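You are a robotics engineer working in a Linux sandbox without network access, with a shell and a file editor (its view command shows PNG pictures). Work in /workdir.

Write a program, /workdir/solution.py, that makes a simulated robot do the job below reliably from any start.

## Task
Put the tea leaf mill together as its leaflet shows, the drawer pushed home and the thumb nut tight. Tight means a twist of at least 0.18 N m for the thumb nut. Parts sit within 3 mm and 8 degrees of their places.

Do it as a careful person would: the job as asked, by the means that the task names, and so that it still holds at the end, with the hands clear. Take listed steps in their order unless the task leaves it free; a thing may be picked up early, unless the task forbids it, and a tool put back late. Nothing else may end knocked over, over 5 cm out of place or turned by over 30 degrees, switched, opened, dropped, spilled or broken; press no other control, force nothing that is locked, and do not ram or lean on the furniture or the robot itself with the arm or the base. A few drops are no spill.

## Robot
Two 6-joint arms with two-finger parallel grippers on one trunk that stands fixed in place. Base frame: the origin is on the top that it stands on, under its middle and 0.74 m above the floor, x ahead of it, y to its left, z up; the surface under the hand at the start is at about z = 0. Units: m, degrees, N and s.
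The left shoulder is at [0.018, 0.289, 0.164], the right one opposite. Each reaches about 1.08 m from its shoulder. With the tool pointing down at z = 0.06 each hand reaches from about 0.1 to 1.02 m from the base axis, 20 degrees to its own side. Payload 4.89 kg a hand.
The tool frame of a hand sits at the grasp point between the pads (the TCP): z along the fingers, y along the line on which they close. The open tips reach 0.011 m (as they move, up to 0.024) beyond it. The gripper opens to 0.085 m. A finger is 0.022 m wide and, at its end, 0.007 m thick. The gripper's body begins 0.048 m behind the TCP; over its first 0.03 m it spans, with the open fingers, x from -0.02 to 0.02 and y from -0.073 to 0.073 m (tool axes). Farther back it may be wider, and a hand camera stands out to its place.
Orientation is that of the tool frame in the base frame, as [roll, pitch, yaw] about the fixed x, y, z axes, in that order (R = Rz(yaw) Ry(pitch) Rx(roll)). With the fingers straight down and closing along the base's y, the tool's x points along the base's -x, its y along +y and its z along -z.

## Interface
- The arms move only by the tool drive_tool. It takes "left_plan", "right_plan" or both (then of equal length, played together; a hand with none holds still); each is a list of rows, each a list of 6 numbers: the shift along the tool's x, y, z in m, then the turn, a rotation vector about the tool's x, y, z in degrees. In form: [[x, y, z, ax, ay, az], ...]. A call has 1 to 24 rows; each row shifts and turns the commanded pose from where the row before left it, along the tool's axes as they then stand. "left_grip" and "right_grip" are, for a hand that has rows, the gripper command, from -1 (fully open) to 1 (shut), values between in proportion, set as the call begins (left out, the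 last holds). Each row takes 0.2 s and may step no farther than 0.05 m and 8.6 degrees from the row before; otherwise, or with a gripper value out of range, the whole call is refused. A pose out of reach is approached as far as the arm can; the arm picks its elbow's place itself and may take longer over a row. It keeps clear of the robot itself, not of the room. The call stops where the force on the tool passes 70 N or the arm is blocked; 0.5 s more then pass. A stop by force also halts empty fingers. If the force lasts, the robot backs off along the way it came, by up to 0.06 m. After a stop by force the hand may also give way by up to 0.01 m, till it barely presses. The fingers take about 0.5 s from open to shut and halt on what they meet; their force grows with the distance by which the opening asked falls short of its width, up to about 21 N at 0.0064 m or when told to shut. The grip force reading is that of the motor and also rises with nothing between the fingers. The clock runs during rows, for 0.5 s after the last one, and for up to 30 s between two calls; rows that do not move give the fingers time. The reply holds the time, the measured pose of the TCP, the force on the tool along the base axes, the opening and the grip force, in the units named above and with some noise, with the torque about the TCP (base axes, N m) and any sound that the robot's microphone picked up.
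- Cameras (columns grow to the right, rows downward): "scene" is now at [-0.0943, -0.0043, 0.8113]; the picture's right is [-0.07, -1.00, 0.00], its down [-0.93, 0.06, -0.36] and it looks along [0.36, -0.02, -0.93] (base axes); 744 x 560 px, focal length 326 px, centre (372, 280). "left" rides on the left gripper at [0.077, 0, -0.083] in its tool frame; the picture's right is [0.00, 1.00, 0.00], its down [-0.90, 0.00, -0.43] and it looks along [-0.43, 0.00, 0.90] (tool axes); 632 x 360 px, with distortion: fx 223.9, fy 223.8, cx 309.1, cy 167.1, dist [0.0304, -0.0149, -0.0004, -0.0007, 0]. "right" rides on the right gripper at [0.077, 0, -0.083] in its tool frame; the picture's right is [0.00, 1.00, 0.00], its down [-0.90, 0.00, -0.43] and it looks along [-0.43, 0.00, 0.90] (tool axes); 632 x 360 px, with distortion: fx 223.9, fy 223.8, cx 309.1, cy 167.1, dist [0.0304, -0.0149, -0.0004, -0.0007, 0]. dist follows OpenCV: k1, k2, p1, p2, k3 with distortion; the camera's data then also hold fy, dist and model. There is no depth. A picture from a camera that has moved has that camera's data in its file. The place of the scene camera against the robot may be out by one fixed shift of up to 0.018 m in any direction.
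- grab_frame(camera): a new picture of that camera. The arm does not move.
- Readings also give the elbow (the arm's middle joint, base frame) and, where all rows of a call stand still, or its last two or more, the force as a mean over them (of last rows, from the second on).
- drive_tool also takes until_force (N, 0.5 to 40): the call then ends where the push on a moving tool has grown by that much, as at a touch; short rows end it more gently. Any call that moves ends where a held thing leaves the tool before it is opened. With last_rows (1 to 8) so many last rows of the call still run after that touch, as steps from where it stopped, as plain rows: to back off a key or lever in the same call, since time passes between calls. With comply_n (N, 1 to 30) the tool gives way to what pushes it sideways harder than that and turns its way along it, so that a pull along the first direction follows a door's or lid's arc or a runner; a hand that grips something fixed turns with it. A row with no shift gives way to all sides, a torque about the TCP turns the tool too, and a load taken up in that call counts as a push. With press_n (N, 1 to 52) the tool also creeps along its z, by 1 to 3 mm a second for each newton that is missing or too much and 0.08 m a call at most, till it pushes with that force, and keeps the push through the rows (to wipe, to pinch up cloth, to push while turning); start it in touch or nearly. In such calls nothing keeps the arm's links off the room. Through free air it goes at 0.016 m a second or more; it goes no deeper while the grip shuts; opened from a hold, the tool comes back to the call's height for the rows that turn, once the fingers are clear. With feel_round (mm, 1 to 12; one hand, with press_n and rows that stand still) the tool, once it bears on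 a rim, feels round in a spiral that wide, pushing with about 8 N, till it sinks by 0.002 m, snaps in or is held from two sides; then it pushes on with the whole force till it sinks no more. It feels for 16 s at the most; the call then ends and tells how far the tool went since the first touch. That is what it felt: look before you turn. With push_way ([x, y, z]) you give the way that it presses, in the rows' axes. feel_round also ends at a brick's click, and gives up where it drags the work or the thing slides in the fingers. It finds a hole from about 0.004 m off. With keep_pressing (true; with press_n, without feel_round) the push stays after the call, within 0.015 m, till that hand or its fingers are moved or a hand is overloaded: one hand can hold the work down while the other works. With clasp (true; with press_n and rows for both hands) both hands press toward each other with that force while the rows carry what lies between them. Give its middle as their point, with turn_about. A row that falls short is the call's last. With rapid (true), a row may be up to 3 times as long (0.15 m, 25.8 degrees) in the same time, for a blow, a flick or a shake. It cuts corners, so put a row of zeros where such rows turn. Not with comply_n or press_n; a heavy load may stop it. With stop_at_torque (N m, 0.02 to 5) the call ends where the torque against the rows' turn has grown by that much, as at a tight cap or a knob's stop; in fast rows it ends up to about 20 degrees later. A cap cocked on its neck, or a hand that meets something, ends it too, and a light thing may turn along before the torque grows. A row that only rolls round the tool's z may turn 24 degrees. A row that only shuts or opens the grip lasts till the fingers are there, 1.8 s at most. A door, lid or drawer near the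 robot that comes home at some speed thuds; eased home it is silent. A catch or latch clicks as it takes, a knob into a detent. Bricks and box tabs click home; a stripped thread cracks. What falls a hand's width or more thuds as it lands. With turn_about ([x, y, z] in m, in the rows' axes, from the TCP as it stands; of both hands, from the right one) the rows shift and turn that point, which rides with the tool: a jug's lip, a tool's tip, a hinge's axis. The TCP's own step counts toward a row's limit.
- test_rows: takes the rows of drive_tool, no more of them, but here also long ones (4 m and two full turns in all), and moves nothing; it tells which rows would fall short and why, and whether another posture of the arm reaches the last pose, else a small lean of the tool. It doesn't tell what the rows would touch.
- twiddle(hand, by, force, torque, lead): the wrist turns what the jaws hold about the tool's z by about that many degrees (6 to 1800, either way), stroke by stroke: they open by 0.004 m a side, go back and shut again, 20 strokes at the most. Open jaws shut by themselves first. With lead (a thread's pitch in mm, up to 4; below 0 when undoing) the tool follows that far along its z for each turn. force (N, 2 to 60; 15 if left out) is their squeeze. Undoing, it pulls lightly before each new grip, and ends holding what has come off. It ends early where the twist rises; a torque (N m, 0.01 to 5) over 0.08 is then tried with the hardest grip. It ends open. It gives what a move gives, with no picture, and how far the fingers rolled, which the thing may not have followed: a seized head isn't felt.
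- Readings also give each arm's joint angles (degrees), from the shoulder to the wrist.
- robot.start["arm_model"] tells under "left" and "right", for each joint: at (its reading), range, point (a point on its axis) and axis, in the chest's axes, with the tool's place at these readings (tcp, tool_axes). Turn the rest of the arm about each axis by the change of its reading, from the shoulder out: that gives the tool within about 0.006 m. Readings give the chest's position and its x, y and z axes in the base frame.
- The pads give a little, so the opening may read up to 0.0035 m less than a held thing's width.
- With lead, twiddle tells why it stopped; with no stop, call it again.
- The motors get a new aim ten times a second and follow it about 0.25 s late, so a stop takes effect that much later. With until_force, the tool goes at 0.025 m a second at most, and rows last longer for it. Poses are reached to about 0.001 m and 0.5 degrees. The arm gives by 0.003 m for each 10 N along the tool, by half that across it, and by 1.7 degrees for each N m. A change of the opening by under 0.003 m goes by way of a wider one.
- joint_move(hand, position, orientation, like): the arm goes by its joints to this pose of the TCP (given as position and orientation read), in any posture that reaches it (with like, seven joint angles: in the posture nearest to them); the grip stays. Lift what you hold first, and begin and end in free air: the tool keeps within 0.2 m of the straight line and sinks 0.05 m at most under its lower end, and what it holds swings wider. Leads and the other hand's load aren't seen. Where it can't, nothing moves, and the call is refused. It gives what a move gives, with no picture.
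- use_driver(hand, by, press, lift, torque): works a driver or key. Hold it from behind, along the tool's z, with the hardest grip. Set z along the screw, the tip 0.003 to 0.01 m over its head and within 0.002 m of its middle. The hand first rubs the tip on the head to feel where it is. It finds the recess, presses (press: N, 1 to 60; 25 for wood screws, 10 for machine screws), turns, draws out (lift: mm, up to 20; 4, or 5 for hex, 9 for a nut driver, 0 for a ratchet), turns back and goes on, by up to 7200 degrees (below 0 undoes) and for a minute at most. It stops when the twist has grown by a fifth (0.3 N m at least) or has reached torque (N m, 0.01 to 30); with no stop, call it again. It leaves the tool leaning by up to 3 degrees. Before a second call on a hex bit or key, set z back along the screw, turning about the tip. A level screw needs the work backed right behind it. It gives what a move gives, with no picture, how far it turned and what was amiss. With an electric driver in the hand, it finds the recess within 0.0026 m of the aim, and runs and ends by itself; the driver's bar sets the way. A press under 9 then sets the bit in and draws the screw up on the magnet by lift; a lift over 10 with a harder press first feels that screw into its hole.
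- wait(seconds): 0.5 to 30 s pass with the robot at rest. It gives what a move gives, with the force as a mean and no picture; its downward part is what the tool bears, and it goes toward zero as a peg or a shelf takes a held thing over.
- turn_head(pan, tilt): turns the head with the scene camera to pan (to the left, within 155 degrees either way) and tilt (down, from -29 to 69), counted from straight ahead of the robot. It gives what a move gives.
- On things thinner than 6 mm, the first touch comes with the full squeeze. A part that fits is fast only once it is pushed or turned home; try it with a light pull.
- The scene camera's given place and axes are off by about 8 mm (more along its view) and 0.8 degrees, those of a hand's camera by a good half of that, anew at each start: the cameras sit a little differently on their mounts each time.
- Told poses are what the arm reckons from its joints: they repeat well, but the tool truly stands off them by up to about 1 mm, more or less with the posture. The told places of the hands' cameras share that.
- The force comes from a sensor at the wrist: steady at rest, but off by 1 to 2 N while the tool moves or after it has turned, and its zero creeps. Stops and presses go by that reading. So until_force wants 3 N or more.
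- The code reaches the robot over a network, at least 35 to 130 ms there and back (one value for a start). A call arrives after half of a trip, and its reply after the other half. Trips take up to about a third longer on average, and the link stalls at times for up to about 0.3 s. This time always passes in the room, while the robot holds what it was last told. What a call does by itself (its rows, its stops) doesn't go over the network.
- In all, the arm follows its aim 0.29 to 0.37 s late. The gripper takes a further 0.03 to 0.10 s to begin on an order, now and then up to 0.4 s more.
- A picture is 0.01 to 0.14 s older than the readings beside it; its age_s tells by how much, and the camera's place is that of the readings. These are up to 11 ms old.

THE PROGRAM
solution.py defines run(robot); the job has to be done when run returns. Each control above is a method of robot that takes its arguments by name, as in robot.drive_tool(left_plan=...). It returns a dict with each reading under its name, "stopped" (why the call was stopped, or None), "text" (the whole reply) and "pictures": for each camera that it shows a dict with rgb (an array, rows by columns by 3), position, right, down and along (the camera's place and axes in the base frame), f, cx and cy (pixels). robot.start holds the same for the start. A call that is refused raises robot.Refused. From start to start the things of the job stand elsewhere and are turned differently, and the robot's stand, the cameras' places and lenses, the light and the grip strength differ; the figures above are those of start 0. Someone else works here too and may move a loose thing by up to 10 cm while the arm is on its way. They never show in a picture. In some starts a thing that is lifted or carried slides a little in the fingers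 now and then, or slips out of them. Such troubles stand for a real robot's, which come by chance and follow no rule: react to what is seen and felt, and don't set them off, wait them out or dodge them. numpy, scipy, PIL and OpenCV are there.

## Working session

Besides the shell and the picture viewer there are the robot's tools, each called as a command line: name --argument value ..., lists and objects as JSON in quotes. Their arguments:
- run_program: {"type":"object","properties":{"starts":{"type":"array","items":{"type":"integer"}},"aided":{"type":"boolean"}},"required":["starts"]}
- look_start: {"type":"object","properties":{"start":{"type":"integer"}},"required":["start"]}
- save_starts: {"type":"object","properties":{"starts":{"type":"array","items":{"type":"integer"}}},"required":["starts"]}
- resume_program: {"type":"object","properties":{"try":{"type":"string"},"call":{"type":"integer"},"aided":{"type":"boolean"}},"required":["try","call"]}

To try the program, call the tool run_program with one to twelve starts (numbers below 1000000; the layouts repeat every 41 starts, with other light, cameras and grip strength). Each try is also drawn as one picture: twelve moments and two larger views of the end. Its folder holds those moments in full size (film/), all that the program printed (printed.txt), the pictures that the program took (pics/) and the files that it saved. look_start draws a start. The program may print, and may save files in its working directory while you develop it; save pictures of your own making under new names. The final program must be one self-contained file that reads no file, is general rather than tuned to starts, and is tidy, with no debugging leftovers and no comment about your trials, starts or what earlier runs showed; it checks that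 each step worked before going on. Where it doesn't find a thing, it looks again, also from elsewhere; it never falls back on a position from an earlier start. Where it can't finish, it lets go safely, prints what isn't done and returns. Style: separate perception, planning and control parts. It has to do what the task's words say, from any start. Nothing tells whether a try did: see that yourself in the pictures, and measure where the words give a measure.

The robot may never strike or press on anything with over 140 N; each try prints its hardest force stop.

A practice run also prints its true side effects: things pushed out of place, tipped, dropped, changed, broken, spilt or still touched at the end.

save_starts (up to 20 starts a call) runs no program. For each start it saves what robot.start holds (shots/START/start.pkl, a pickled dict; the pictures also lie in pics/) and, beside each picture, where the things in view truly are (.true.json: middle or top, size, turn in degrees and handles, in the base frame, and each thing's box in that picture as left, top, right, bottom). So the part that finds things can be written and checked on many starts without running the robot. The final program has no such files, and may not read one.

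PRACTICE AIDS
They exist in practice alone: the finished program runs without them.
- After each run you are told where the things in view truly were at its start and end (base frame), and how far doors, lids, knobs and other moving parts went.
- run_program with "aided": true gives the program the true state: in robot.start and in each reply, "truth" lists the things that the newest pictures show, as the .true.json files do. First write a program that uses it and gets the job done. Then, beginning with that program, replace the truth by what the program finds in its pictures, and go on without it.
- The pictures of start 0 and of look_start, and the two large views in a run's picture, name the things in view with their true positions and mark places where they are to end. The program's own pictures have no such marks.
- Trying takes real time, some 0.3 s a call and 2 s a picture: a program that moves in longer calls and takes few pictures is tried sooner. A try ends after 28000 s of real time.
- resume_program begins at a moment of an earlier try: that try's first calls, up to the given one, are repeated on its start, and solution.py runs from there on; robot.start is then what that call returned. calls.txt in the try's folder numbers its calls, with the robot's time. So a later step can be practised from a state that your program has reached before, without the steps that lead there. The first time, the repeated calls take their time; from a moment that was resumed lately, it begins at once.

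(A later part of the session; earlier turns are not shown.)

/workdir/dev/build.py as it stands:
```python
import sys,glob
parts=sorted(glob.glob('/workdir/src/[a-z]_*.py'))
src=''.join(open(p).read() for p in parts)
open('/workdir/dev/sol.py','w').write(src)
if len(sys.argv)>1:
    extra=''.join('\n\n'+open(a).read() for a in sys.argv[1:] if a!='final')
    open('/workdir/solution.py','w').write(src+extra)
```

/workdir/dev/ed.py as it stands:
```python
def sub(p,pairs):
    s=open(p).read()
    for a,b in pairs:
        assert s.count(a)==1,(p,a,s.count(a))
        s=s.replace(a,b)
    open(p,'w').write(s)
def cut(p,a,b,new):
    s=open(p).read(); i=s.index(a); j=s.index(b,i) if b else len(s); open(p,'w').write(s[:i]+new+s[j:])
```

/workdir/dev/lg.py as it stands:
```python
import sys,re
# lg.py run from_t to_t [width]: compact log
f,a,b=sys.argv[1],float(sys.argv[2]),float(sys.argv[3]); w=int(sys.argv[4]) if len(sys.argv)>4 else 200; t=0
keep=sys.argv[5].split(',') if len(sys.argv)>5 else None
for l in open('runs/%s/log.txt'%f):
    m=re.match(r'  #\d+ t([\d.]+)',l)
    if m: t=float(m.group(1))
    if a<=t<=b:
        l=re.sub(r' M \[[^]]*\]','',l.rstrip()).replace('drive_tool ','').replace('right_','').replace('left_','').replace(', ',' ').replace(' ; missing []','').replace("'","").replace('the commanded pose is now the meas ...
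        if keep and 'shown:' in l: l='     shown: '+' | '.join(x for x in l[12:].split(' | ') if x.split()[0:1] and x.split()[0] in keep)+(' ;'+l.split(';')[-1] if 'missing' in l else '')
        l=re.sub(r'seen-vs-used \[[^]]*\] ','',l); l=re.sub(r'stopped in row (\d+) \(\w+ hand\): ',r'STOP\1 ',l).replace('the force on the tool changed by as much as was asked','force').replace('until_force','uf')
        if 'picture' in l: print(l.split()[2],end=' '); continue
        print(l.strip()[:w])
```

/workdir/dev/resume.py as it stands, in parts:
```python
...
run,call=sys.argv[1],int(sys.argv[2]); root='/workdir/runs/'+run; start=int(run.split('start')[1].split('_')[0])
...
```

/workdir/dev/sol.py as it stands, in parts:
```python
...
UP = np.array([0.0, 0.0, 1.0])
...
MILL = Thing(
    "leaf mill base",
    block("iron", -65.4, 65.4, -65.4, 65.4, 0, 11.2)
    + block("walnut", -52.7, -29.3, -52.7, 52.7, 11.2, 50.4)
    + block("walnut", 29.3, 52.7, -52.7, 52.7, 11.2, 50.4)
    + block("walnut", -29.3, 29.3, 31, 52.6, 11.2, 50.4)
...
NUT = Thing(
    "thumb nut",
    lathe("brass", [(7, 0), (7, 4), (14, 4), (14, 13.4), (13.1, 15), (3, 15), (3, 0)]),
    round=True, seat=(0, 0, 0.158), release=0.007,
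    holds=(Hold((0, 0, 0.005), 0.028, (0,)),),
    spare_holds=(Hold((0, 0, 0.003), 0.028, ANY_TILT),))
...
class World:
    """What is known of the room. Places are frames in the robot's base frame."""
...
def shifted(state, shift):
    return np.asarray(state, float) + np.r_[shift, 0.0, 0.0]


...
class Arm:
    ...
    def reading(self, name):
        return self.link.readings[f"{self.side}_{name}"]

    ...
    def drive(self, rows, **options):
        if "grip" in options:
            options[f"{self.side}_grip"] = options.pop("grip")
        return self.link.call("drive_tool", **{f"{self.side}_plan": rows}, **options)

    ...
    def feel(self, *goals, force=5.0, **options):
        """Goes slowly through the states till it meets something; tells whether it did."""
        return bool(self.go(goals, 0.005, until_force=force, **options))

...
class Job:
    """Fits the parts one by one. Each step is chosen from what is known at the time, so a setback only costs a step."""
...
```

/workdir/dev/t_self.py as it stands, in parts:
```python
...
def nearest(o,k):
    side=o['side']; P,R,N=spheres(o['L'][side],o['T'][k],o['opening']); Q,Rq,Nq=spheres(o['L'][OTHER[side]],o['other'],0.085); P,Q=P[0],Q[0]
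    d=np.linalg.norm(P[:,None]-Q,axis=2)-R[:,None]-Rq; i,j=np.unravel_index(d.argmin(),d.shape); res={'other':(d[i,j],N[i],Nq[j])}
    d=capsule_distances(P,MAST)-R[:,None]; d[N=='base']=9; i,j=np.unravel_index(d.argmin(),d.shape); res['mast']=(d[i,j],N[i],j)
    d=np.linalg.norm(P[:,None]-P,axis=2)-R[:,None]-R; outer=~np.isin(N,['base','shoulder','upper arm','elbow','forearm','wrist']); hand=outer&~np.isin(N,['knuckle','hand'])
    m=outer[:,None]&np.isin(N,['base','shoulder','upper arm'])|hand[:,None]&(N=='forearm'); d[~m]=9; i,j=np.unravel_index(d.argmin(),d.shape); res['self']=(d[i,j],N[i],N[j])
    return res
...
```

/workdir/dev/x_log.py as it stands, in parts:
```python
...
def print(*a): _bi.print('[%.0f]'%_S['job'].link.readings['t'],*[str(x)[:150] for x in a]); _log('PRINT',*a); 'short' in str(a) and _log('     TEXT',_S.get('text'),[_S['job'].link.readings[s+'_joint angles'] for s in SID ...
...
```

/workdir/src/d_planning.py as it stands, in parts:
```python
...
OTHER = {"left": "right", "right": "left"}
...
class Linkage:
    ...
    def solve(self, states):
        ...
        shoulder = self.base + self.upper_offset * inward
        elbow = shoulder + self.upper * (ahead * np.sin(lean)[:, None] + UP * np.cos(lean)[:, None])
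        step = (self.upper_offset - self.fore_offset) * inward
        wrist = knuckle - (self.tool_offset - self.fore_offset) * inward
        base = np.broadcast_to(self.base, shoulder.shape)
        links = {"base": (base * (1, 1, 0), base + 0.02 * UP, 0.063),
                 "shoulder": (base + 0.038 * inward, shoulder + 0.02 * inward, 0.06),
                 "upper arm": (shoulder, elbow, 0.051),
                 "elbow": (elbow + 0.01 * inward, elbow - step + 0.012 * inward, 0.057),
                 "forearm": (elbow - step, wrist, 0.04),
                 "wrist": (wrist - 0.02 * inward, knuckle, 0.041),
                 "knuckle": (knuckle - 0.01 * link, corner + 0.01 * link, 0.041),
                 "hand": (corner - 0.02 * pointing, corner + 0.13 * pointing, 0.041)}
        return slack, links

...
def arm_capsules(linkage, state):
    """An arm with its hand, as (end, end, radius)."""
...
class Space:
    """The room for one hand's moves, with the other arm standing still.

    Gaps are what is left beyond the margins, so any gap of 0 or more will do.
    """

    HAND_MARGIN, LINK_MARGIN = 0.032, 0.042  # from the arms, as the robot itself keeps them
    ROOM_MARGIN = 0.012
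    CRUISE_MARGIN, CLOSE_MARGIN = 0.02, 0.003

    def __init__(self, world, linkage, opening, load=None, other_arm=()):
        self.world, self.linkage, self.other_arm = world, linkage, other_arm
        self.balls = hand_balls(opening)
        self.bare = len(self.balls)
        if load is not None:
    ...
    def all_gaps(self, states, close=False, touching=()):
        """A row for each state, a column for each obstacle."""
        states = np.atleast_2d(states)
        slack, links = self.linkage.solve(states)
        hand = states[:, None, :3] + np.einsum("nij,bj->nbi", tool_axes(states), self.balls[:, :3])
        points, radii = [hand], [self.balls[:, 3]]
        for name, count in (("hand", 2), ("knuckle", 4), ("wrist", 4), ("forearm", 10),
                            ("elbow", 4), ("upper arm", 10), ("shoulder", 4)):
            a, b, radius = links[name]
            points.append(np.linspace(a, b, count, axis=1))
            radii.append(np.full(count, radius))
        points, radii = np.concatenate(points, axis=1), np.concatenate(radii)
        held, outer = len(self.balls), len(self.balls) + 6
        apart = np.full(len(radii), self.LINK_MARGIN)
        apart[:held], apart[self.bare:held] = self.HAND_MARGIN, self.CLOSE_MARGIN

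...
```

```bash
cd /workdir && python3 - <<'E'
import sys; sys.path.insert(0,'/workdir/dev')
from ed import *
sub('/workdir/src/d_planning.py',[
('''                 "elbow": (elbow + 0.01 * inward,''','''                 "bulge": (elbow + 0.17 * (shoulder - elbow), elbow + 0.15 * (shoulder - elbow), 0.075),
                 "elbow": (elbow + 0.01 * inward,'''),
('''("elbow", 4), ("upper arm", 10), ("shoulder", 4)):''','''("elbow", 4), ("bulge", 1), ("upper arm", 10), ("shoulder", 4)):'''),
('''HAND_MARGIN, LINK_MARGIN = 0.032, 0.042''','''HAND_MARGIN, LINK_MARGIN = 0.035, 0.04'''),
])
E
python3 dev/build.py; cat > dev/t_self3.py <<'E'
from t_self import *
W=World(); W.wall=9; G=collections.defaultdict(list)
for o in D:
    if o['row'] is None: continue
    side=o['side']; k=o['row']
    sp=Space(W,o['L'][side],o['opening'],None,arm_capsules(o['L'][OTHER[side]],o['other']))
    g=sp.all_gaps(o['T'][k-1:k+1],True)[:,2:8]; n=nearest(o,k); key=min(n,key=lambda k:n[k][0]-(0.03 if k!='mast' else 0))
    G[key,*n[key][1:]].append(g.min(1).mean()*1000)
    if g[1].min()>0.01: print(o['text'][:150],o['T'][k],g[1],n)
for k,v in sorted(G.items(),key=lambda kv:-max(kv[1])): print(*k,len(v),np.percentile(v,[0,50,100]).round(0))
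E
python3 dev/t_self3.py | head -40
```

```text
Counter({'every row is in reach': 463, 'the arm would meet the other arm': 450, "the arm would meet the robot's body": 167})
self bulge upper arm 617 [-45. -20.   8.]
```

```bash
cd /workdir && sed -i "s/outer=~np.isin(N,\['base',/outer=~np.isin(N,['bulge','base',/" dev/t_self.py && python3 dev/t_self3.py | head -40
```

```text
Counter({'every row is in reach': 463, 'the arm would meet the other arm': 450, "the arm would meet the robot's body": 167})
self knuckle upper arm 21 [-7. -2.  8.]
self knuckle shoulder 1 [7. 7. 7.]
other knuck bulge 23 [-32. -14.   6.]
other hand bulge 46 [-45. -14.   6.]
other hand elbow 31 [-25. -17.   3.]
mast elbow 2 5 [-31.  -4.   2.]
self knuck shoulder 9 [-25.  -9.   2.]
other back bulge 8 [-35. -10.  -1.]
self fing shoulder 19 [-25. -12.  -2.]
other tip base 1 [-2. -2. -2.]
other knuck upper arm 15 [-34. -16.  -3.]
other knuckle bulge 46 [-42. -20.  -3.]
mast knuckle 2 13 [-31. -21.  -3.]
mast knuck 2 5 [-20. -15.  -5.]
other knuckle elbow 35 [-28. -17.  -5.]
other fing shoulder 12 [-29. -16.  -5.]
other knuck shoulder 10 [-35. -26.  -5.]
other fing bulge 3 [-20. -16.  -6.]
other fing upper arm 6 [-33.  -9.  -6.]
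mast fing 2 2 [-10.  -8.  -6.]
self fing base 1 [-7. -7. -7.]
self knuck upper arm 1 [-7. -7. -7.]
other tip shoulder 7 [-26. -21.  -7.]
other back elbow 1 [-7. -7. -7.]
other back upper arm 6 [-30. -20.  -7.]
mast tip 2 1 [-7. -7. -7.]
other tip upper arm 4 [-32. -21.  -7.]
other body elbow 2 [-12. -10.  -8.]
self back shoulder 1 [-8. -8. -8.]
other cam2 bulge 34 [-38. -22.  -8.]
self tip shoulder 40 [-26. -14.  -9.]
self knuck base 1 [-9. -9. -9.]
self tip base 7 [-31. -17. -10.]
mast hand 2 9 [-29. -23. -10.]
mast knuckle 1 1 [-11. -11. -11.]
mast back 2 1 [-11. -11. -11.]
self tip upper arm 2 [-16. -14. -11.]
mast tip 0 2 [-17. -15. -12.]
self cam2 forearm 3 [-31. -22. -13.]
```

```bash
cd /workdir && python3 dev/lg.py 019_start8 535 572 420 base,nut; echo; python3 dev/lg.py 019_start38 715 772 420 base,nut; echo; grep -A12 "put_on.*nut" runs/018_start17/log.txt | cut -c1-400
```

```text
#269 t537.9 r 5 rows {uf: 5} [172.0 -176.2 196.4 35.1 0.4] F [2.4 1.2 -1.9] o 0.0273 STOP5 force; the commanded pose now lies on the rows line as far along as the tool got {STOP5 "force; the commanded pose now lies on the rows line as far along as the tool got"}
v102 load:  s0.96 slip [0.0 0.0 0.0] true-used [-0.3 0.0 0.3] tilt 1/0
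shown: base c0.52 s0.77 v0.9 e[-0.4 -0.4] y0.2
#271 t547.4 r 2 rows {press_n: 8 feel_round: 3} [173.5 -176.4 191.8 34.7 -0.1] F [5.3 -1.9 -4.3] o 0.0273 STOP2 it sank and bears again or is held from two sides;  {the right tool went since the first touch: [0.0015 -0.0002 -0.0046] STOP2 it sank and bears again or is held from two sides; }
TEXT t: 547.4 | the right tool went since the first touch: [0.0015 -0.0002 -0.0046] | STOP2 it sank and bears again or is held from two sides;
>> tighten
#272 t568.8 twiddle r 0 rows {by: 1800 force: 15 torque: 0.25 lead: 1.0} [170.6 -170.3 194.7 64.6 -0.2] F [-0.7 -0.1 -0.5] o 0.0 the grip shut on nothing {fingers rolled: 150.0 strokes: 2}
TEXT t: 568.8 | fingers rolled: 150.0 | strokes: 2 | stopped: the grip shut on nothing
PRINT Setback: the thumb nut does not get tight
#273 t571.2 r 8 rows {uf: 12} [170.2 -170.1 225.1 64.6 -0.2] F [0.1 -0.2 -0.4] o 0.0
>> seek thumb nut

#293 t724.0 twiddle r 0 rows {by: 1800 force: 15 torque: 0.25 lead: 1.0} [377.8 -84.2 186.1 -118.8 -0.7] F [-6.5 0.7 -0.8] o 0.0413  {fingers rolled: 900.0 strokes: 6}
TEXT t: 724.0 | fingers rolled: 900.0 | strokes: 6
#294 t760.2 twiddle r 0 rows {by: 1800 force: 15 torque: 0.25 lead: 1.0} [377.7 -84.3 185.1 26.2 0.3] F [-0.2 -0.7 -1.1] o 0.0416 the twist at the wrist rose to the torque asked for {fingers rolled: 225.0 strokes: 4}
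TEXT t: 760.2 | fingers rolled: 225.0 | strokes: 4 | stopped: the twist at the wrist rose to the torque asked for
#295 t761.5 r 2 rows {grip: -0.04} [377.7 -84.3 185.1 26.2 0.3] F [-0.5 -1.0 -1.0] o 0.0444
#296 t762.9 r 3 rows  [377.6 -84.3 224.9 26.2 0.5] F [-0.1 -0.5 -1.1] o 0.0444
>> check thumb nut
#297 t767.4 r 18 rows  [389.8 -44.1 303.8 -106.6 16.1] F [-6.2 0.7 -0.9] o 0.0444
v111 shown: base c0.52 s0.82 v1.0 e[-0.2 -0.2] y-1.1
seat: thumb nut s0.85 n62 [-0.0 0.0 1.3 -0.0 0.0 -0.0] true [0.0 0.0 1.0 0.0 0.0 89.0] tilt 0
>> check powder drawer
#299 t770.1 r 3 rows  [395.7 -32.5 229.6 -109.2 4.1] F [-5.6 0.5 -0.8] o 0.0444
v112 shown: base c0.60 s0.87 v0.9 e[-0.1 -0.7] y-0.4
seat: powder drawer s0.92 n53 [-0.1 -1.2 -0.0 -0.0 0.0 -0.2] true [-0.8 0.3 0.0 0.0 0.0 0.0] tilt 0
calls 
>> put_on right [202.0, -53.0, 187.0, 49.0, 0.0] score 0.014 thumb nut
  #317 t594.9 drive_tool r 14 rows  [201.0, -53.0, 225.9, 49.4, 0.1] F [2.9, -1.5, -0.4] M [0.28, 0.32, 0.03] o 0.0276  
  #318 picture v089 right
     load:  s0.95 n66 seen-vs-used [1.1, 0.7, 0.8, -0.3, -0.6, 0.0] change [-0.7, -0.6, 0.3, 0.3, -0.9, 0.0] true-used [-0.1, -1.3, -0.7] tilt 2
     shown: base c0.62 s0.79 v1.0 e[0.4, 0.5] y0.4 ; missing []
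  #319 t597.3 drive_tool r 1 rows  [201.8, -55.0, 225.8, 48.9, 0.7] F [3.3, -0.7, -0.5] M [0.15, 0.44, 0.04] o 0.0276  
  #320 t599.0 drive_tool r 5 rows {'until_force': 5.0} [202.0, -55.3, 206.1, 48.9, 0.7] F [-0.4, -0.2, -0.2] M [0.04, -0.04, 0.0] o 0.0276  
  #321 picture v090 right
     load:  s0.94 n68 seen-vs-used [1.1, 0.7, 0.8, -0.3, -0.6, 0.0] change [-0.9, -0.6, 0.2, 0.3, -1.0, 0.0] true-used [-0.2, -1.5, -0.8] tilt 1
     shown: base c0.64 s0.81 v0.9 e[-0.1, 0.6] y0.5 ; missing []
  #322 t600.5 drive_tool r 2 rows  [202.2, -55.0, 202.7, 48.9, 0.7] F [-0.1, -0.1, -0.5] M [0.02, 0.01, -0.04] o 0.0276  
  #323 t601.8 drive_tool r 4 rows {'until_force': 5} [201.9, -55.1, 198.3, 48.9, 0.7] F [-0.6, 0.8, -0.2] M [0.08, -0.02, 0.02] o 0.0276 stopped in row 3 (right hand): the force on the tool changed by as much as was asked; the commanded pose now lies on the row's line, as far along as the tool got {'stopped in row 3 (right hand)': "the force on the tool changed by as much as was asked; the command
  #324 picture v091 right
```

```bash
cd /workdir && cat > dev/x_e7.py <<'E'
def _brief(job,tag,pic=True):
    a=job.hands.arms['right']
    if pic: job.link.robot.grab_frame(camera='right')
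    n,m=_S['T'][NUT.name],_S['T'][MILL.name]
    _bi.print('%-10s t%.1f'%(tag,job.link.readings['t']),(a.state*[1e3,1e3,1e3,1,1]).round(1),'F',a.reading('force'),a.reading('moment'),'o',a.opening,'nut-mill',((np.array(n['centre'])-m['centre'])*1000).round(1),n['yaw'],n['tilt'],n['foot_top_z'],'mill',m['centre'][:2],m['yaw'],_S.get('text','')[:200])
def _run(robot):
    np.set_printoptions(suppress=True,precision=3,linewidth=200)
    job=Job(robot); a=job.hands.arms['right']; _brief(job,'start')
    for by in (30,30,60,120,240):
        job.link.call('twiddle',hand='right',by=by,force=15,torque=.25,lead=1.0); _brief(job,'tw%d'%by)
E
python3 dev/resume.py 019_start8 271 dev/x_e7.py
```

```text
(no output)
```

resume_program --try "runs/019_start8" --call 271 --aided true

```text
start 8: the program ran to its end; ended at 608 s after 11 calls; force stops 0; side effects: none; picture: runs/023_start8/film.png
truly, at the start (base frame, m): leaf mill base middle [0.155, -0.172, 0.085], turned -101.0 degrees; powder drawer middle [0.417, 0.049, 0.017], turned 47.0 degrees; burr cone middle [0.18, 0.1, 0.013], turned -131.0 degrees; burr ring middle [0.347, 0.21, 0.01], turned 103.0 degrees; copper hopper middle [0.285, -0.334, 0.025], turned -4.0 degrees; hopper lid middle [0.367, -0.472, 0.011], turned 172.0 degrees; mill crank middle [0.333, -0.224, 0.018], turned -119.0 degrees; thumb nut middle [0.195, -0.03, 0.008], turned -46.0 degrees; leaflet middle [0.613, 0.015, 0.133], turned -91.0 degrees
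truly, at the end (base frame, m): leaf mill base middle [0.172, -0.177, 0.085], turned -99.0 degrees; powder drawer middle [0.152, -0.174, 0.031], turned -99.0 degrees; burr ring middle [0.171, -0.177, 0.085], turned 105.0 degrees; copper hopper middle [0.171, -0.177, 0.106], turned -3.0 degrees; hopper lid middle [0.172, -0.177, 0.136], turned 173.0 degrees; mill crank middle [0.166, -0.214, 0.162], turned -99.0 degrees; thumb nut middle [0.172, -0.177, 0.171], turned -130.0 degrees
start      t547.4 [ 173.5 -176.4  191.9   34.7   -0.1] F [5.3, -1.9, -4.3] [-0.03, -0.06, -0.03] o 0.0273 nut-mill [ 0.  0. 87.] -11.0 0 [0.165, 0.18] mill [0.173, -0.177] -99.0 
tw30       t552.9 [ 172.4 -176.4  192.5    4.8   -0.5] F [0.9, 0.0, -0.9] [-0.03, 0.08, -0.04] o 0.0416 nut-mill [ 0.  0. 87.] -40.0 0 [0.165, 0.18] mill [0.173, -0.177] -99.0 fingers rolled: 30.0 | strokes: 1
tw30       t559.0 [ 172.5 -176.7  192.5  -25.4   -0.5] F [1.9, 0.0, -0.7] [-0.05, 0.18, -0.02] o 0.0416 nut-mill [ 0.  0. 87.] -71.0 0 [0.165, 0.18] mill [0.173, -0.177] -99.0 fingers rolled: 30.0 | strokes: 1
tw60       t565.6 [ 172.6 -176.5  192.4  -85.3   -0.2] F [3.3, -0.4, -0.5] [-0.08, 0.27, -0.01] o 0.0416 nut-mill [ 0.  0. 87.] -130.0 0 [0.165, 0.18] mill [0.173, -0.177] -99.0 fingers rolled: 60.0 | strokes: 1
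tw120      t581.0 [ 172.4 -176.7  192.2  -85.1   -0.3] F [3.4, -0.4, -0.7] [-0.08, 0.29, 0.0] o 0.0416 nut-mill [ 0.  0. 87.] 110.0 0 [0.164, 0.179] mill [0.172, -0.177] -99.0 fingers rolled: 120.0 | strokes: 2
tw240      t607.4 [ 172.3 -177.1  191.8   35.1   -0.3] F [0.4, -0.1, -0.5] [0.01, 0.05, -0.02] o 0.0416 nut-mill [ 0.  0. 86.] -130.0 0 [0.164, 0.179] mill [0.172, -0.177] -99.0 fingers rolled: 240.0 | strokes: 3
[607] end; calls 282 pictures 6 real 863 s cpu 1 s
```

```bash
cd /workdir && grep -A14 "put_on.*nut" runs/019_start38/log.txt | grep -v "picture\|shown\|TEXT" | cut -c1-250 | tail -5; grep twiddle runs/019_start38/log.txt runs/018_start17/log.txt | cut -c1-300; python3 - <<'E'
import sys; sys.path.insert(0,'/workdir/dev')
from ed import *
sub('/workdir/dev/x_e7.py',[("""    job=Job(robot); a=job.hands.arms['right']; _brief(job,'start')
    for by in (30,30,60,120,240):""","""    job=Job(robot); a=job.hands.arms['right']
    for by in (1800,):""")])
E
python3 dev/resume.py 019_start8 271 dev/x_e7.py
```

```text
     load:  s0.97 slip [0.3, -0.4, -0.4] true-used [-1.2, -1.2, -0.0] tilt 1/0
  #291 t597.3 drive_tool r 5 rows {'until_force': 5} [378.1, -83.6, 192.9, 29.6, -0.4] F [0.5, -1.0, -0.2] M [0.1, 0.02, -0.02] o 0.0273 stopped in row 5 (right hand): the force on the tool changed by as much as was asked; the commanded pose now lies
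>> tighten 
  #292 t661.8 twiddle r 0 rows {'by': 1800, 'force': 15, 'torque': 0.25, 'lead': 1.0} [378.0, -84.0, 189.0, -119.4, -0.6] F [-6.4, 0.9, -1.1] M [0.05, -0.79, 0.11] o 0.0413  {'fingers rolled': 1050.0, 'strokes': 7}
  #293 t724.0 twiddle r 0 rows {'by': 1800, 'force': 15, 'torque': 0.25, 'lead': 1.0} [377.8, -84.2, 186.1, -118.8, -0.7] F [-6.5, 0.7, -0.8] M [0.08, -0.81, 0.12] o 0.0413  {'fingers rolled': 900.0, 'strokes': 6}
runs/019_start38/log.txt:  #292 t661.8 twiddle r 0 rows {'by': 1800, 'force': 15, 'torque': 0.25, 'lead': 1.0} [378.0, -84.0, 189.0, -119.4, -0.6] F [-6.4, 0.9, -1.1] M [0.05, -0.79, 0.11] o 0.0413  {'fingers rolled': 1050.0, 'strokes': 7}
runs/019_start38/log.txt:  #293 t724.0 twiddle r 0 rows {'by': 1800, 'force': 15, 'torque': 0.25, 'lead': 1.0} [377.8, -84.2, 186.1, -118.8, -0.7] F [-6.5, 0.7, -0.8] M [0.08, -0.81, 0.12] o 0.0413  {'fingers rolled': 900.0, 'strokes': 6}
runs/019_start38/log.txt:  #294 t760.2 twiddle r 0 rows {'by': 1800, 'force': 15, 'torque': 0.25, 'lead': 1.0} [377.7, -84.3, 185.1, 26.2, 0.3] F [-0.2, -0.7, -1.1] M [0.1, -0.03, -0.01] o 0.0416 the twist at the wrist rose to the torque asked for {'fingers rolled': 225.0, 'strokes': 4}
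runs/018_start17/log.txt:  #326 t673.0 twiddle r 0 rows {'by': 1800, 'force': 15, 'torque': 0.25, 'lead': 1.0} [200.9, -53.8, 189.0, -100.9, -0.8] F [6.8, -2.5, 0.8] M [0.45, 0.85, 0.1] o 0.0416  {'fingers rolled': 1050.0, 'strokes': 7}
runs/018_start17/log.txt:  #327 t732.4 twiddle r 0 rows {'by': 1800, 'force': 15, 'torque': 0.25, 'lead': 1.0} [200.6, -54.2, 186.2, -101.2, -1.1] F [7.2, -2.7, 0.8] M [0.45, 0.91, 0.12] o 0.0416  {'fingers rolled': 900.0, 'strokes': 6}
runs/018_start17/log.txt:  #328 t766.2 twiddle r 0 rows {'by': 1800, 'force': 15, 'torque': 0.25, 'lead': 1.0} [200.7, -54.3, 185.0, 53.1, 0.9] F [-0.1, -0.3, -0.5] M [0.03, 0.01, 0.01] o 0.0416 the twist at the wrist rose to the torque asked for {'fingers rolled': 229.0, 'strokes': 4}
```

resume_program --try "runs/019_start8" --call 271 --aided true

```text
start 8: the program ran to its end; ended at 569 s after 2 calls; force stops 0; side effects: none; picture: runs/024_start8/film.png
truly, at the start (base frame, m): leaf mill base middle [0.155, -0.172, 0.085], turned -101.0 degrees; powder drawer middle [0.417, 0.049, 0.017], turned 47.0 degrees; burr cone middle [0.18, 0.1, 0.013], turned -131.0 degrees; burr ring middle [0.347, 0.21, 0.01], turned 103.0 degrees; copper hopper middle [0.285, -0.334, 0.025], turned -4.0 degrees; hopper lid middle [0.367, -0.472, 0.011], turned 172.0 degrees; mill crank middle [0.333, -0.224, 0.018], turned -119.0 degrees; thumb nut middle [0.195, -0.03, 0.008], turned -46.0 degrees; leaflet middle [0.613, 0.015, 0.133], turned -91.0 degrees
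truly, at the end (base frame, m): leaf mill base middle [0.173, -0.177, 0.085], turned -99.0 degrees; powder drawer middle [0.152, -0.173, 0.031], turned -99.0 degrees; copper hopper middle [0.172, -0.177, 0.106], turned -3.0 degrees; hopper lid middle [0.172, -0.177, 0.136], turned 173.0 degrees; mill crank middle [0.166, -0.214, 0.162], turned -99.0 degrees; thumb nut middle [-0.003, 0.061, 0.014], turned 127.0 degrees
tw1800     t568.8 [ 170.5 -170.5  194.6   64.6   -0.2] F [-0.7, -0.1, -0.5] [0.05, -0.08, -0.02] o 0.0 nut-mill [-176.  238.  -71.] 127.0 90 [-0.005, 0.033] mill [0.173, -0.177] -99.0 fingers rolled: 150.0 | strokes: 2 | stopped: the grip shut on nothing
[569] end; calls 273 pictures 1 real 70 s cpu 1 s
```

```bash
cd /workdir && ls runs/024_start8 runs/024_start8/film; cat runs/024_start8/calls.txt | tail -3
```

```text
runs/024_start8:
calls.txt
film
film.png
log.txt
pics
printed.txt
solution.py
states.pkl
v001.pkl

runs/024_start8/film:
00_538s.png
01_538s.png
02_538s.png
03_569s.png
04_569s.png
05_569s.png
06_569s.png
07_569s.png
08_569s.png
09_569s.png
10_569s.png
11_569s.png
271 547.4 s drive_tool
272 568.8 s twiddle
273 568.9 s grab_frame
```

View /workdir/runs/024_start8/film.png

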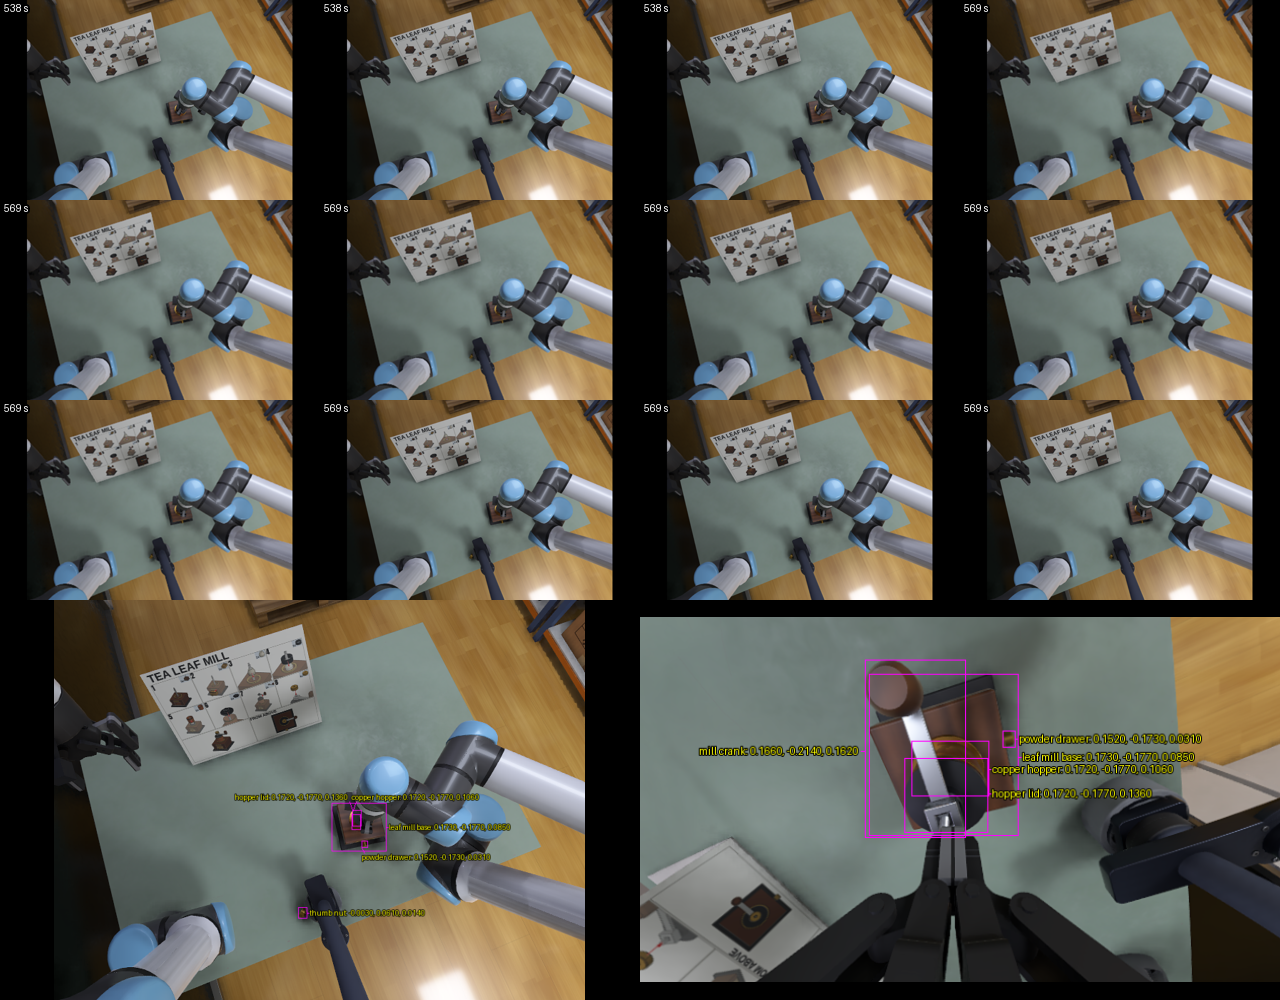

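```bash
cd /workdir && python3 - <<'E'
import sys; sys.path.insert(0,'/workdir/dev')
from ed import *
sub('/workdir/dev/x_e7.py',[("for by in (1800,):","for by in (150,150):")])
E
python3 dev/resume.py 019_start8 271 dev/x_e7.py
```

```text
(no output)
```

resume_program --try "runs/019_start8" --call 271 --aided true

```text
start 8: the program ran to its end; ended at 559 s after 4 calls; force stops 0; side effects: none; picture: runs/025_start8/film.png
truly, at the start (base frame, m): leaf mill base middle [0.155, -0.172, 0.085], turned -101.0 degrees; powder drawer middle [0.417, 0.049, 0.017], turned 47.0 degrees; burr cone middle [0.18, 0.1, 0.013], turned -131.0 degrees; burr ring middle [0.347, 0.21, 0.01], turned 103.0 degrees; copper hopper middle [0.285, -0.334, 0.025], turned -4.0 degrees; hopper lid middle [0.367, -0.472, 0.011], turned 172.0 degrees; mill crank middle [0.333, -0.224, 0.018], turned -119.0 degrees; thumb nut middle [0.195, -0.03, 0.008], turned -46.0 degrees; leaflet middle [0.613, 0.015, 0.133], turned -91.0 degrees
truly, at the end (base frame, m): leaf mill base middle [0.173, -0.177, 0.085], turned -99.0 degrees; powder drawer middle [0.152, -0.173, 0.031], turned -99.0 degrees; copper hopper middle [0.172, -0.177, 0.106], turned -3.0 degrees; hopper lid middle [0.172, -0.177, 0.136], turned 173.0 degrees; mill crank middle [0.166, -0.214, 0.162], turned -99.0 degrees; thumb nut middle [-0.003, 0.061, 0.014], turned 127.0 degrees
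tw150      t555.9 [ 166.7 -166.9  198.3 -115.2    0.1] F [3.7, -0.2, -0.9] [-0.13, 0.29, 0.01] o 0.0416 nut-mill [-142.  192.  -71.] -53.0 90 [-0.002, 0.03] mill [0.173, -0.177] -99.0 fingers rolled: 150.0 | strokes: 2
tw150      t558.5 [ 166.6 -166.9  198.2 -115.2    0.1] F [3.8, -0.3, -0.8] [-0.09, 0.32, -0.01] o 0.0 nut-mill [-176.  238.  -71.] 127.0 90 [-0.005, 0.033] mill [0.173, -0.177] -99.0 fingers rolled: 0.0 | strokes: 0 | stopped: the jaws are shut, and hold nothing
[558] end; calls 275 pictures 2 real 61 s cpu 1 s
```

```bash
cd /workdir && python3 - <<'E'
import sys; sys.path.insert(0,'/workdir/dev')
from ed import *
cut('/workdir/dev/x_e7.py',"def _run",None,'''def _run(robot):
    np.set_printoptions(suppress=True,precision=3,linewidth=200)
    job=Job(robot); a=job.hands.arms['right']; _brief(job,'start')
    a.drive([a.STILL]*3,comply_n=1); _brief(job,'comply')
    def pull():
        s=a.state; met=a.feel(shifted(s,UP*0.003),force=3); _brief(job,'pull %s'%met); a.feel(shifted(s,-UP*0.001),force=3); _brief(job,'back')
    pull()
    a.drive([[0,0,0,0,0,-20]]*7,press_n=3); _brief(job,'unwind')
    for k in range(4):
        a.drive([[0,0,0,0,0,18]]*4,press_n=3); _brief(job,'roll'); pull()
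''')
E
python3 dev/resume.py 019_start8 271 dev/x_e7.py
```

```text
(no output)
```

resume_program --try "runs/019_start8" --call 271 --aided true

```text
start 8: the program ran to its end; ended at 571 s after 33 calls; force stops 0; side effects: wm nut is still touched; picture: runs/026_start8/film.png
truly, at the start (base frame, m): leaf mill base middle [0.155, -0.172, 0.085], turned -101.0 degrees; powder drawer middle [0.417, 0.049, 0.017], turned 47.0 degrees; burr cone middle [0.18, 0.1, 0.013], turned -131.0 degrees; burr ring middle [0.347, 0.21, 0.01], turned 103.0 degrees; copper hopper middle [0.285, -0.334, 0.025], turned -4.0 degrees; hopper lid middle [0.367, -0.472, 0.011], turned 172.0 degrees; mill crank middle [0.333, -0.224, 0.018], turned -119.0 degrees; thumb nut middle [0.195, -0.03, 0.008], turned -46.0 degrees; leaflet middle [0.613, 0.015, 0.133], turned -91.0 degrees
truly, at the end (base frame, m): leaf mill base middle [0.172, -0.176, 0.085], turned -99.0 degrees; powder drawer middle [0.152, -0.173, 0.031], turned -99.0 degrees; copper hopper middle [0.171, -0.177, 0.106], turned -3.0 degrees; hopper lid middle [0.172, -0.177, 0.136], turned 173.0 degrees; mill crank middle [0.166, -0.214, 0.162], turned -99.0 degrees; thumb nut middle [0.172, -0.176, 0.172], turned -158.0 degrees
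7] -99.0 right joints allow a turn about the tool's z of: [170.0, -180.0] | stopped in row 2 (right hand): the force on the tool changed by as much as was asked; the commanded pose now lies on the row's line, 
back       t562.5 [ 172.5 -176.2  191.4   30.9    0.2] F [-0.2, 0.0, 0.2] [0.01, -0.03, -0.02] o 0.0269 nut-mill [ 0.  1. 87.] -14.0 0 [0.165, 0.18] mill [0.172, -0.177] -99.0 right joints allow a turn about the tool's z of: [170.0, -180.0] | stopped in row 1 (right hand): the force on the tool changed by as much as was asked; the commanded pose now lies on the row's line, 
roll       t564.1 [ 172.6 -176.9  191.1  -41.4   -0. ] F [-1.2, -4.8, 3.5] [-0.14, 0.05, 0.03] o 0.0269 nut-mill [ 0.  0. 87.] -87.0 0 [0.164, 0.179] mill [0.172, -0.176] -99.0 right joints allow a turn about the tool's z of: [90.0, -250.0]
pull True  t565.3 [ 172.5 -176.9  191.1  -41.4   -0. ] F [0.0, -0.9, -0.2] [0.05, 0.01, -0.03] o 0.0269 nut-mill [ 0.  0. 87.] -87.0 0 [0.164, 0.179] mill [0.172, -0.176] -99.0 right joints allow a turn about the tool's z of: [90.0, -250.0] | stopped in row 2 (right hand): the force on the tool changed by as much as was asked; the commanded pose now lies on the row's line, a
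back       t566.4 [ 172.5 -176.9  191.1  -41.3    0. ] F [-0.5, -0.3, -0.1] [-0.01, -0.04, 0.0] o 0.0269 nut-mill [ 0.  0. 87.] -86.0 0 [0.164, 0.179] mill [0.172, -0.176] -99.0 right joints allow a turn about the tool's z of: [90.0, -250.0] | stopped in row 1 (right hand): the force on the tool changed by as much as was asked; the commanded pose now lies on the row's line, a
roll       t568.2 [ 172.  -177.   190.9 -113.1    0.1] F [-0.6, -3.6, 0.6] [-0.11, 0.16, 0.03] o 0.0269 nut-mill [ 0.  0. 87.] -158.0 0 [0.164, 0.179] mill [0.172, -0.176] -99.0 right joints allow a turn about the tool's z of: [20.0, -320.0]
pull True  t569.5 [ 172.  -177.   190.9 -113.2    0.2] F [-1.6, -4.5, 0.5] [-0.01, 0.04, 0.02] o 0.0269 nut-mill [ 0.  0. 87.] -158.0 0 [0.164, 0.179] mill [0.172, -0.176] -99.0 right joints allow a turn about the tool's z of: [20.0, -320.0] | stopped in row 2 (right hand): the force on the tool changed by as much as was asked; the commanded pose now lies on the row's line, a
back       t570.5 [ 172.  -177.1  190.9 -113.2    0. ] F [-2.0, -4.7, 3.2] [-0.16, 0.06, 0.01] o 0.0269 nut-mill [ 0.  0. 87.] -158.0 0 [0.164, 0.179] mill [0.172, -0.176] -99.0 right joints allow a turn about the tool's z of: [20.0, -320.0]
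[570] end; calls 304 pictures 17 real 106 s cpu 1 s
```

```bash
cd /workdir && sed -E 's/right joints.*//; s/, /,/g' runs/026_start8/printed.txt | cut -c1-190
```

```text
start      t547.4 [ 173.5 -176.4  191.9   34.7   -0.1] F [5.3,-1.9,-4.3] [-0.03,-0.06,-0.03] o 0.0273 nut-mill [ 0.  0. 87.] -11.0 0 [0.165,0.18] mill [0.173,-0.177] -99.0 
comply     t548.9 [ 173.3 -176.2  191.8   34.7   -0.3] F [4.5,-1.7,-2.9] [-0.09,-0.19,0.01] o 0.0273 nut-mill [ 0.  0. 87.] -11.0 0 [0.165,0.18] mill [0.173,-0.177] -99.0 
pull True  t550.1 [ 173.1 -176.2  191.9   34.7   -0.3] F [-0.1,-0.2,-0.6] [0.01,-0.02,0.0] o 0.0273 nut-mill [ 0.  0. 87.] -11.0 0 [0.165,0.18] mill [0.172,-0.177] -99.0 
back       t551.5 [ 173.1 -176.2  191.9   34.7   -0.3] F [-0.1,0.1,0.1] [-0.03,-0.01,0.01] o 0.0273 nut-mill [ 0.  0. 87.] -11.0 0 [0.165,0.18] mill [0.172,-0.177] -99.0 
unwind     t553.7 [ 172.2 -176.4  191.8  175.     0.6] F [-3.7,-0.9,3.7] [0.04,-0.25,-0.03] o 0.0273 nut-mill [ 0.  1. 88.] 130.0 1 [0.165,0.18] mill [0.172,-0.177] -99.0 
roll       t555.5 [ 172.3 -176.1  191.5  102.5    0.2] F [-1.6,0.3,0.1] [0.03,-0.23,0.02] o 0.0269 nut-mill [ 0.  1. 87.] 57.0 0 [0.165,0.18] mill [0.172,-0.177] -99.0 
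pull True  t556.9 [ 172.2 -176.1  191.5  102.6    0. ] F [-0.1,-0.1,-0.4] [0.0,0.01,-0.01] o 0.0269 nut-mill [ 0.  0. 87.] 57.0 0 [0.165,0.18] mill [0.172,-0.177] -99.0 
back       t558.1 [ 172.1 -176.2  191.4  102.5    0.2] F [-0.2,-0.1,0.2] [0.07,-0.01,-0.01] o 0.0269 nut-mill [ 0.  1. 87.] 57.0 0 [0.165,0.18] mill [0.172,-0.177] -99.0 
roll       t559.7 [ 172.5 -176.2  191.4   30.6    0.2] F [1.6,-0.7,2.8] [-0.04,0.2,0.03] o 0.0269 nut-mill [ 0.  1. 87.] -15.0 0 [0.165,0.18] mill [0.172,-0.177] -99.0 
pull True  t561.1 [ 172.5 -176.2  191.4   30.5    0.2] F [-0.2,-0.2,-0.3] [0.02,-0.01,-0.02] o 0.0269 nut-mill [ 0.  1. 87.] -15.0 0 [0.165,0.18] mill [0.172,-0.177] -99.0 
back       t562.5 [ 172.5 -176.2  191.4   30.9    0.2] F [-0.2,0.0,0.2] [0.01,-0.03,-0.02] o 0.0269 nut-mill [ 0.  1. 87.] -14.0 0 [0.165,0.18] mill [0.172,-0.177] -99.0 
roll       t564.1 [ 172.6 -176.9  191.1  -41.4   -0. ] F [-1.2,-4.8,3.5] [-0.14,0.05,0.03] o 0.0269 nut-mill [ 0.  0. 87.] -87.0 0 [0.164,0.179] mill [0.172,-0.176] -99.0 
pull True  t565.3 [ 172.5 -176.9  191.1  -41.4   -0. ] F [0.0,-0.9,-0.2] [0.05,0.01,-0.03] o 0.0269 nut-mill [ 0.  0. 87.] -87.0 0 [0.164,0.179] mill [0.172,-0.176] -99.0 
back       t566.4 [ 172.5 -176.9  191.1  -41.3    0. ] F [-0.5,-0.3,-0.1] [-0.01,-0.04,0.0] o 0.0269 nut-mill [ 0.  0. 87.] -86.0 0 [0.164,0.179] mill [0.172,-0.176] -99.0 
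roll       t568.2 [ 172.  -177.   190.9 -113.1    0.1] F [-0.6,-3.6,0.6] [-0.11,0.16,0.03] o 0.0269 nut-mill [ 0.  0. 87.] -158.0 0 [0.164,0.179] mill [0.172,-0.176] -99.0 
pull True  t569.5 [ 172.  -177.   190.9 -113.2    0.2] F [-1.6,-4.5,0.5] [-0.01,0.04,0.02] o 0.0269 nut-mill [ 0.  0. 87.] -158.0 0 [0.164,0.179] mill [0.172,-0.176] -99.0 
back       t570.5 [ 172.  -177.1  190.9 -113.2    0. ] F [-2.0,-4.7,3.2] [-0.16,0.06,0.01] o 0.0269 nut-mill [ 0.  0. 87.] -158.0 0 [0.164,0.179] mill [0.172,-0.176] -99.0 
[570] end; calls 304 pictures 17 real 106 s cpu 1 s
```

```bash
cd /workdir && python3 - <<'E'
import sys; sys.path.insert(0,'/workdir/dev')
from ed import *
sub('/workdir/dev/x_e7.py',[("_S.get('text','')[:200]","_S.get('text','').replace(\"right joints allow a turn about the tool's z of\",'')[:70]")])
cut('/workdir/dev/x_e7.py',"def _run",None,'''def _run(robot):
    np.set_printoptions(suppress=True,precision=3,linewidth=200)
    job=Job(robot); a=job.hands.arms['right']; _brief(job,'start')
    for k in range(5):
        a.drive([[0,0,0,0,0,15]]*2); _brief(job,'roll')
    job.link.call('wait',seconds=1); _brief(job,'wait')
''')
E
python3 dev/resume.py 019_start8 271 dev/x_e7.py
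```

```text
(no output)
```

resume_program --try "runs/019_start8" --call 271 --aided true

```text
start 8: the program ran to its end; ended at 555 s after 13 calls; force stops 0; side effects: wm nut is still touched; picture: runs/027_start8/film.png
truly, at the start (base frame, m): leaf mill base middle [0.155, -0.172, 0.085], turned -101.0 degrees; powder drawer middle [0.417, 0.049, 0.017], turned 47.0 degrees; burr cone middle [0.18, 0.1, 0.013], turned -131.0 degrees; burr ring middle [0.347, 0.21, 0.01], turned 103.0 degrees; copper hopper middle [0.285, -0.334, 0.025], turned -4.0 degrees; hopper lid middle [0.367, -0.472, 0.011], turned 172.0 degrees; mill crank middle [0.333, -0.224, 0.018], turned -119.0 degrees; thumb nut middle [0.195, -0.03, 0.008], turned -46.0 degrees; leaflet middle [0.613, 0.015, 0.133], turned -91.0 degrees
truly, at the end (base frame, m): leaf mill base middle [0.172, -0.176, 0.085], turned -100.0 degrees; powder drawer middle [0.152, -0.173, 0.031], turned -99.0 degrees; copper hopper middle [0.171, -0.176, 0.106], turned -4.0 degrees; hopper lid middle [0.172, -0.176, 0.136], turned 173.0 degrees; mill crank middle [0.166, -0.213, 0.162], turned -99.0 degrees; thumb nut middle [0.172, -0.176, 0.172], turned -160.0 degrees
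start      t547.4 [ 173.5 -176.4  191.9   34.7   -0.1] F [5.3, -1.9, -4.3] [-0.03, -0.06, -0.03] o 0.0273 nut-mill [ 0.  0. 87.] -11.0 0 [0.165, 0.18] mill [0.173, -0.177] -99.0 
roll       t548.7 [ 173.4 -176.5  191.8    4.8   -0.5] F [6.2, -1.7, -3.7] [-0.04, 0.09, 0.01] o 0.0273 nut-mill [ 0.  0. 87.] -41.0 0 [0.165, 0.18] mill [0.173, -0.177] -99.0 : [140.0, -200.0]
roll       t549.9 [ 173.2 -176.5  191.7  -25.2   -0.7] F [4.4, -5.0, -2.9] [-0.02, 0.07, 0.02] o 0.0269 nut-mill [ 0.  0. 87.] -70.0 0 [0.165, 0.18] mill [0.172, -0.176] -99.0 : [110.0, -230.0]
roll       t551.1 [ 172.4 -176.6  191.6  -55.2   -0.4] F [4.5, -4.8, -3.4] [-0.07, 0.16, 0.03] o 0.0269 nut-mill [ 0.  0. 87.] -100.0 0 [0.165, 0.18] mill [0.172, -0.176] -100.0 : [80.0, -260.0]
roll       t552.3 [ 172.2 -176.7  191.5  -85.    -0.2] F [3.1, -3.4, -3.1] [-0.15, 0.27, -0.01] o 0.0269 nut-mill [ 0.  0. 87.] -130.0 0 [0.165, 0.18] mill [0.172, -0.176] -100.0 : [50.0, -290.0]
roll       t553.6 [ 172.  -176.5  191.4 -115.1    0.4] F [2.9, -3.4, -2.2] [-0.16, 0.3, -0.01] o 0.0269 nut-mill [ 0.  0. 87.] -160.0 0 [0.165, 0.18] mill [0.172, -0.176] -100.0 : [20.0, -320.0]
wait       t555.2 [ 172.  -176.5  191.4 -115.2    0.4] F [3.0, -3.5, -2.7] [-0.14, 0.28, 0.0] o 0.0269 nut-mill [ 0.  0. 87.] -160.0 0 [0.165, 0.18] mill [0.172, -0.176] -100.0 
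[555] end; calls 284 pictures 7 real 68 s cpu 1 s
```

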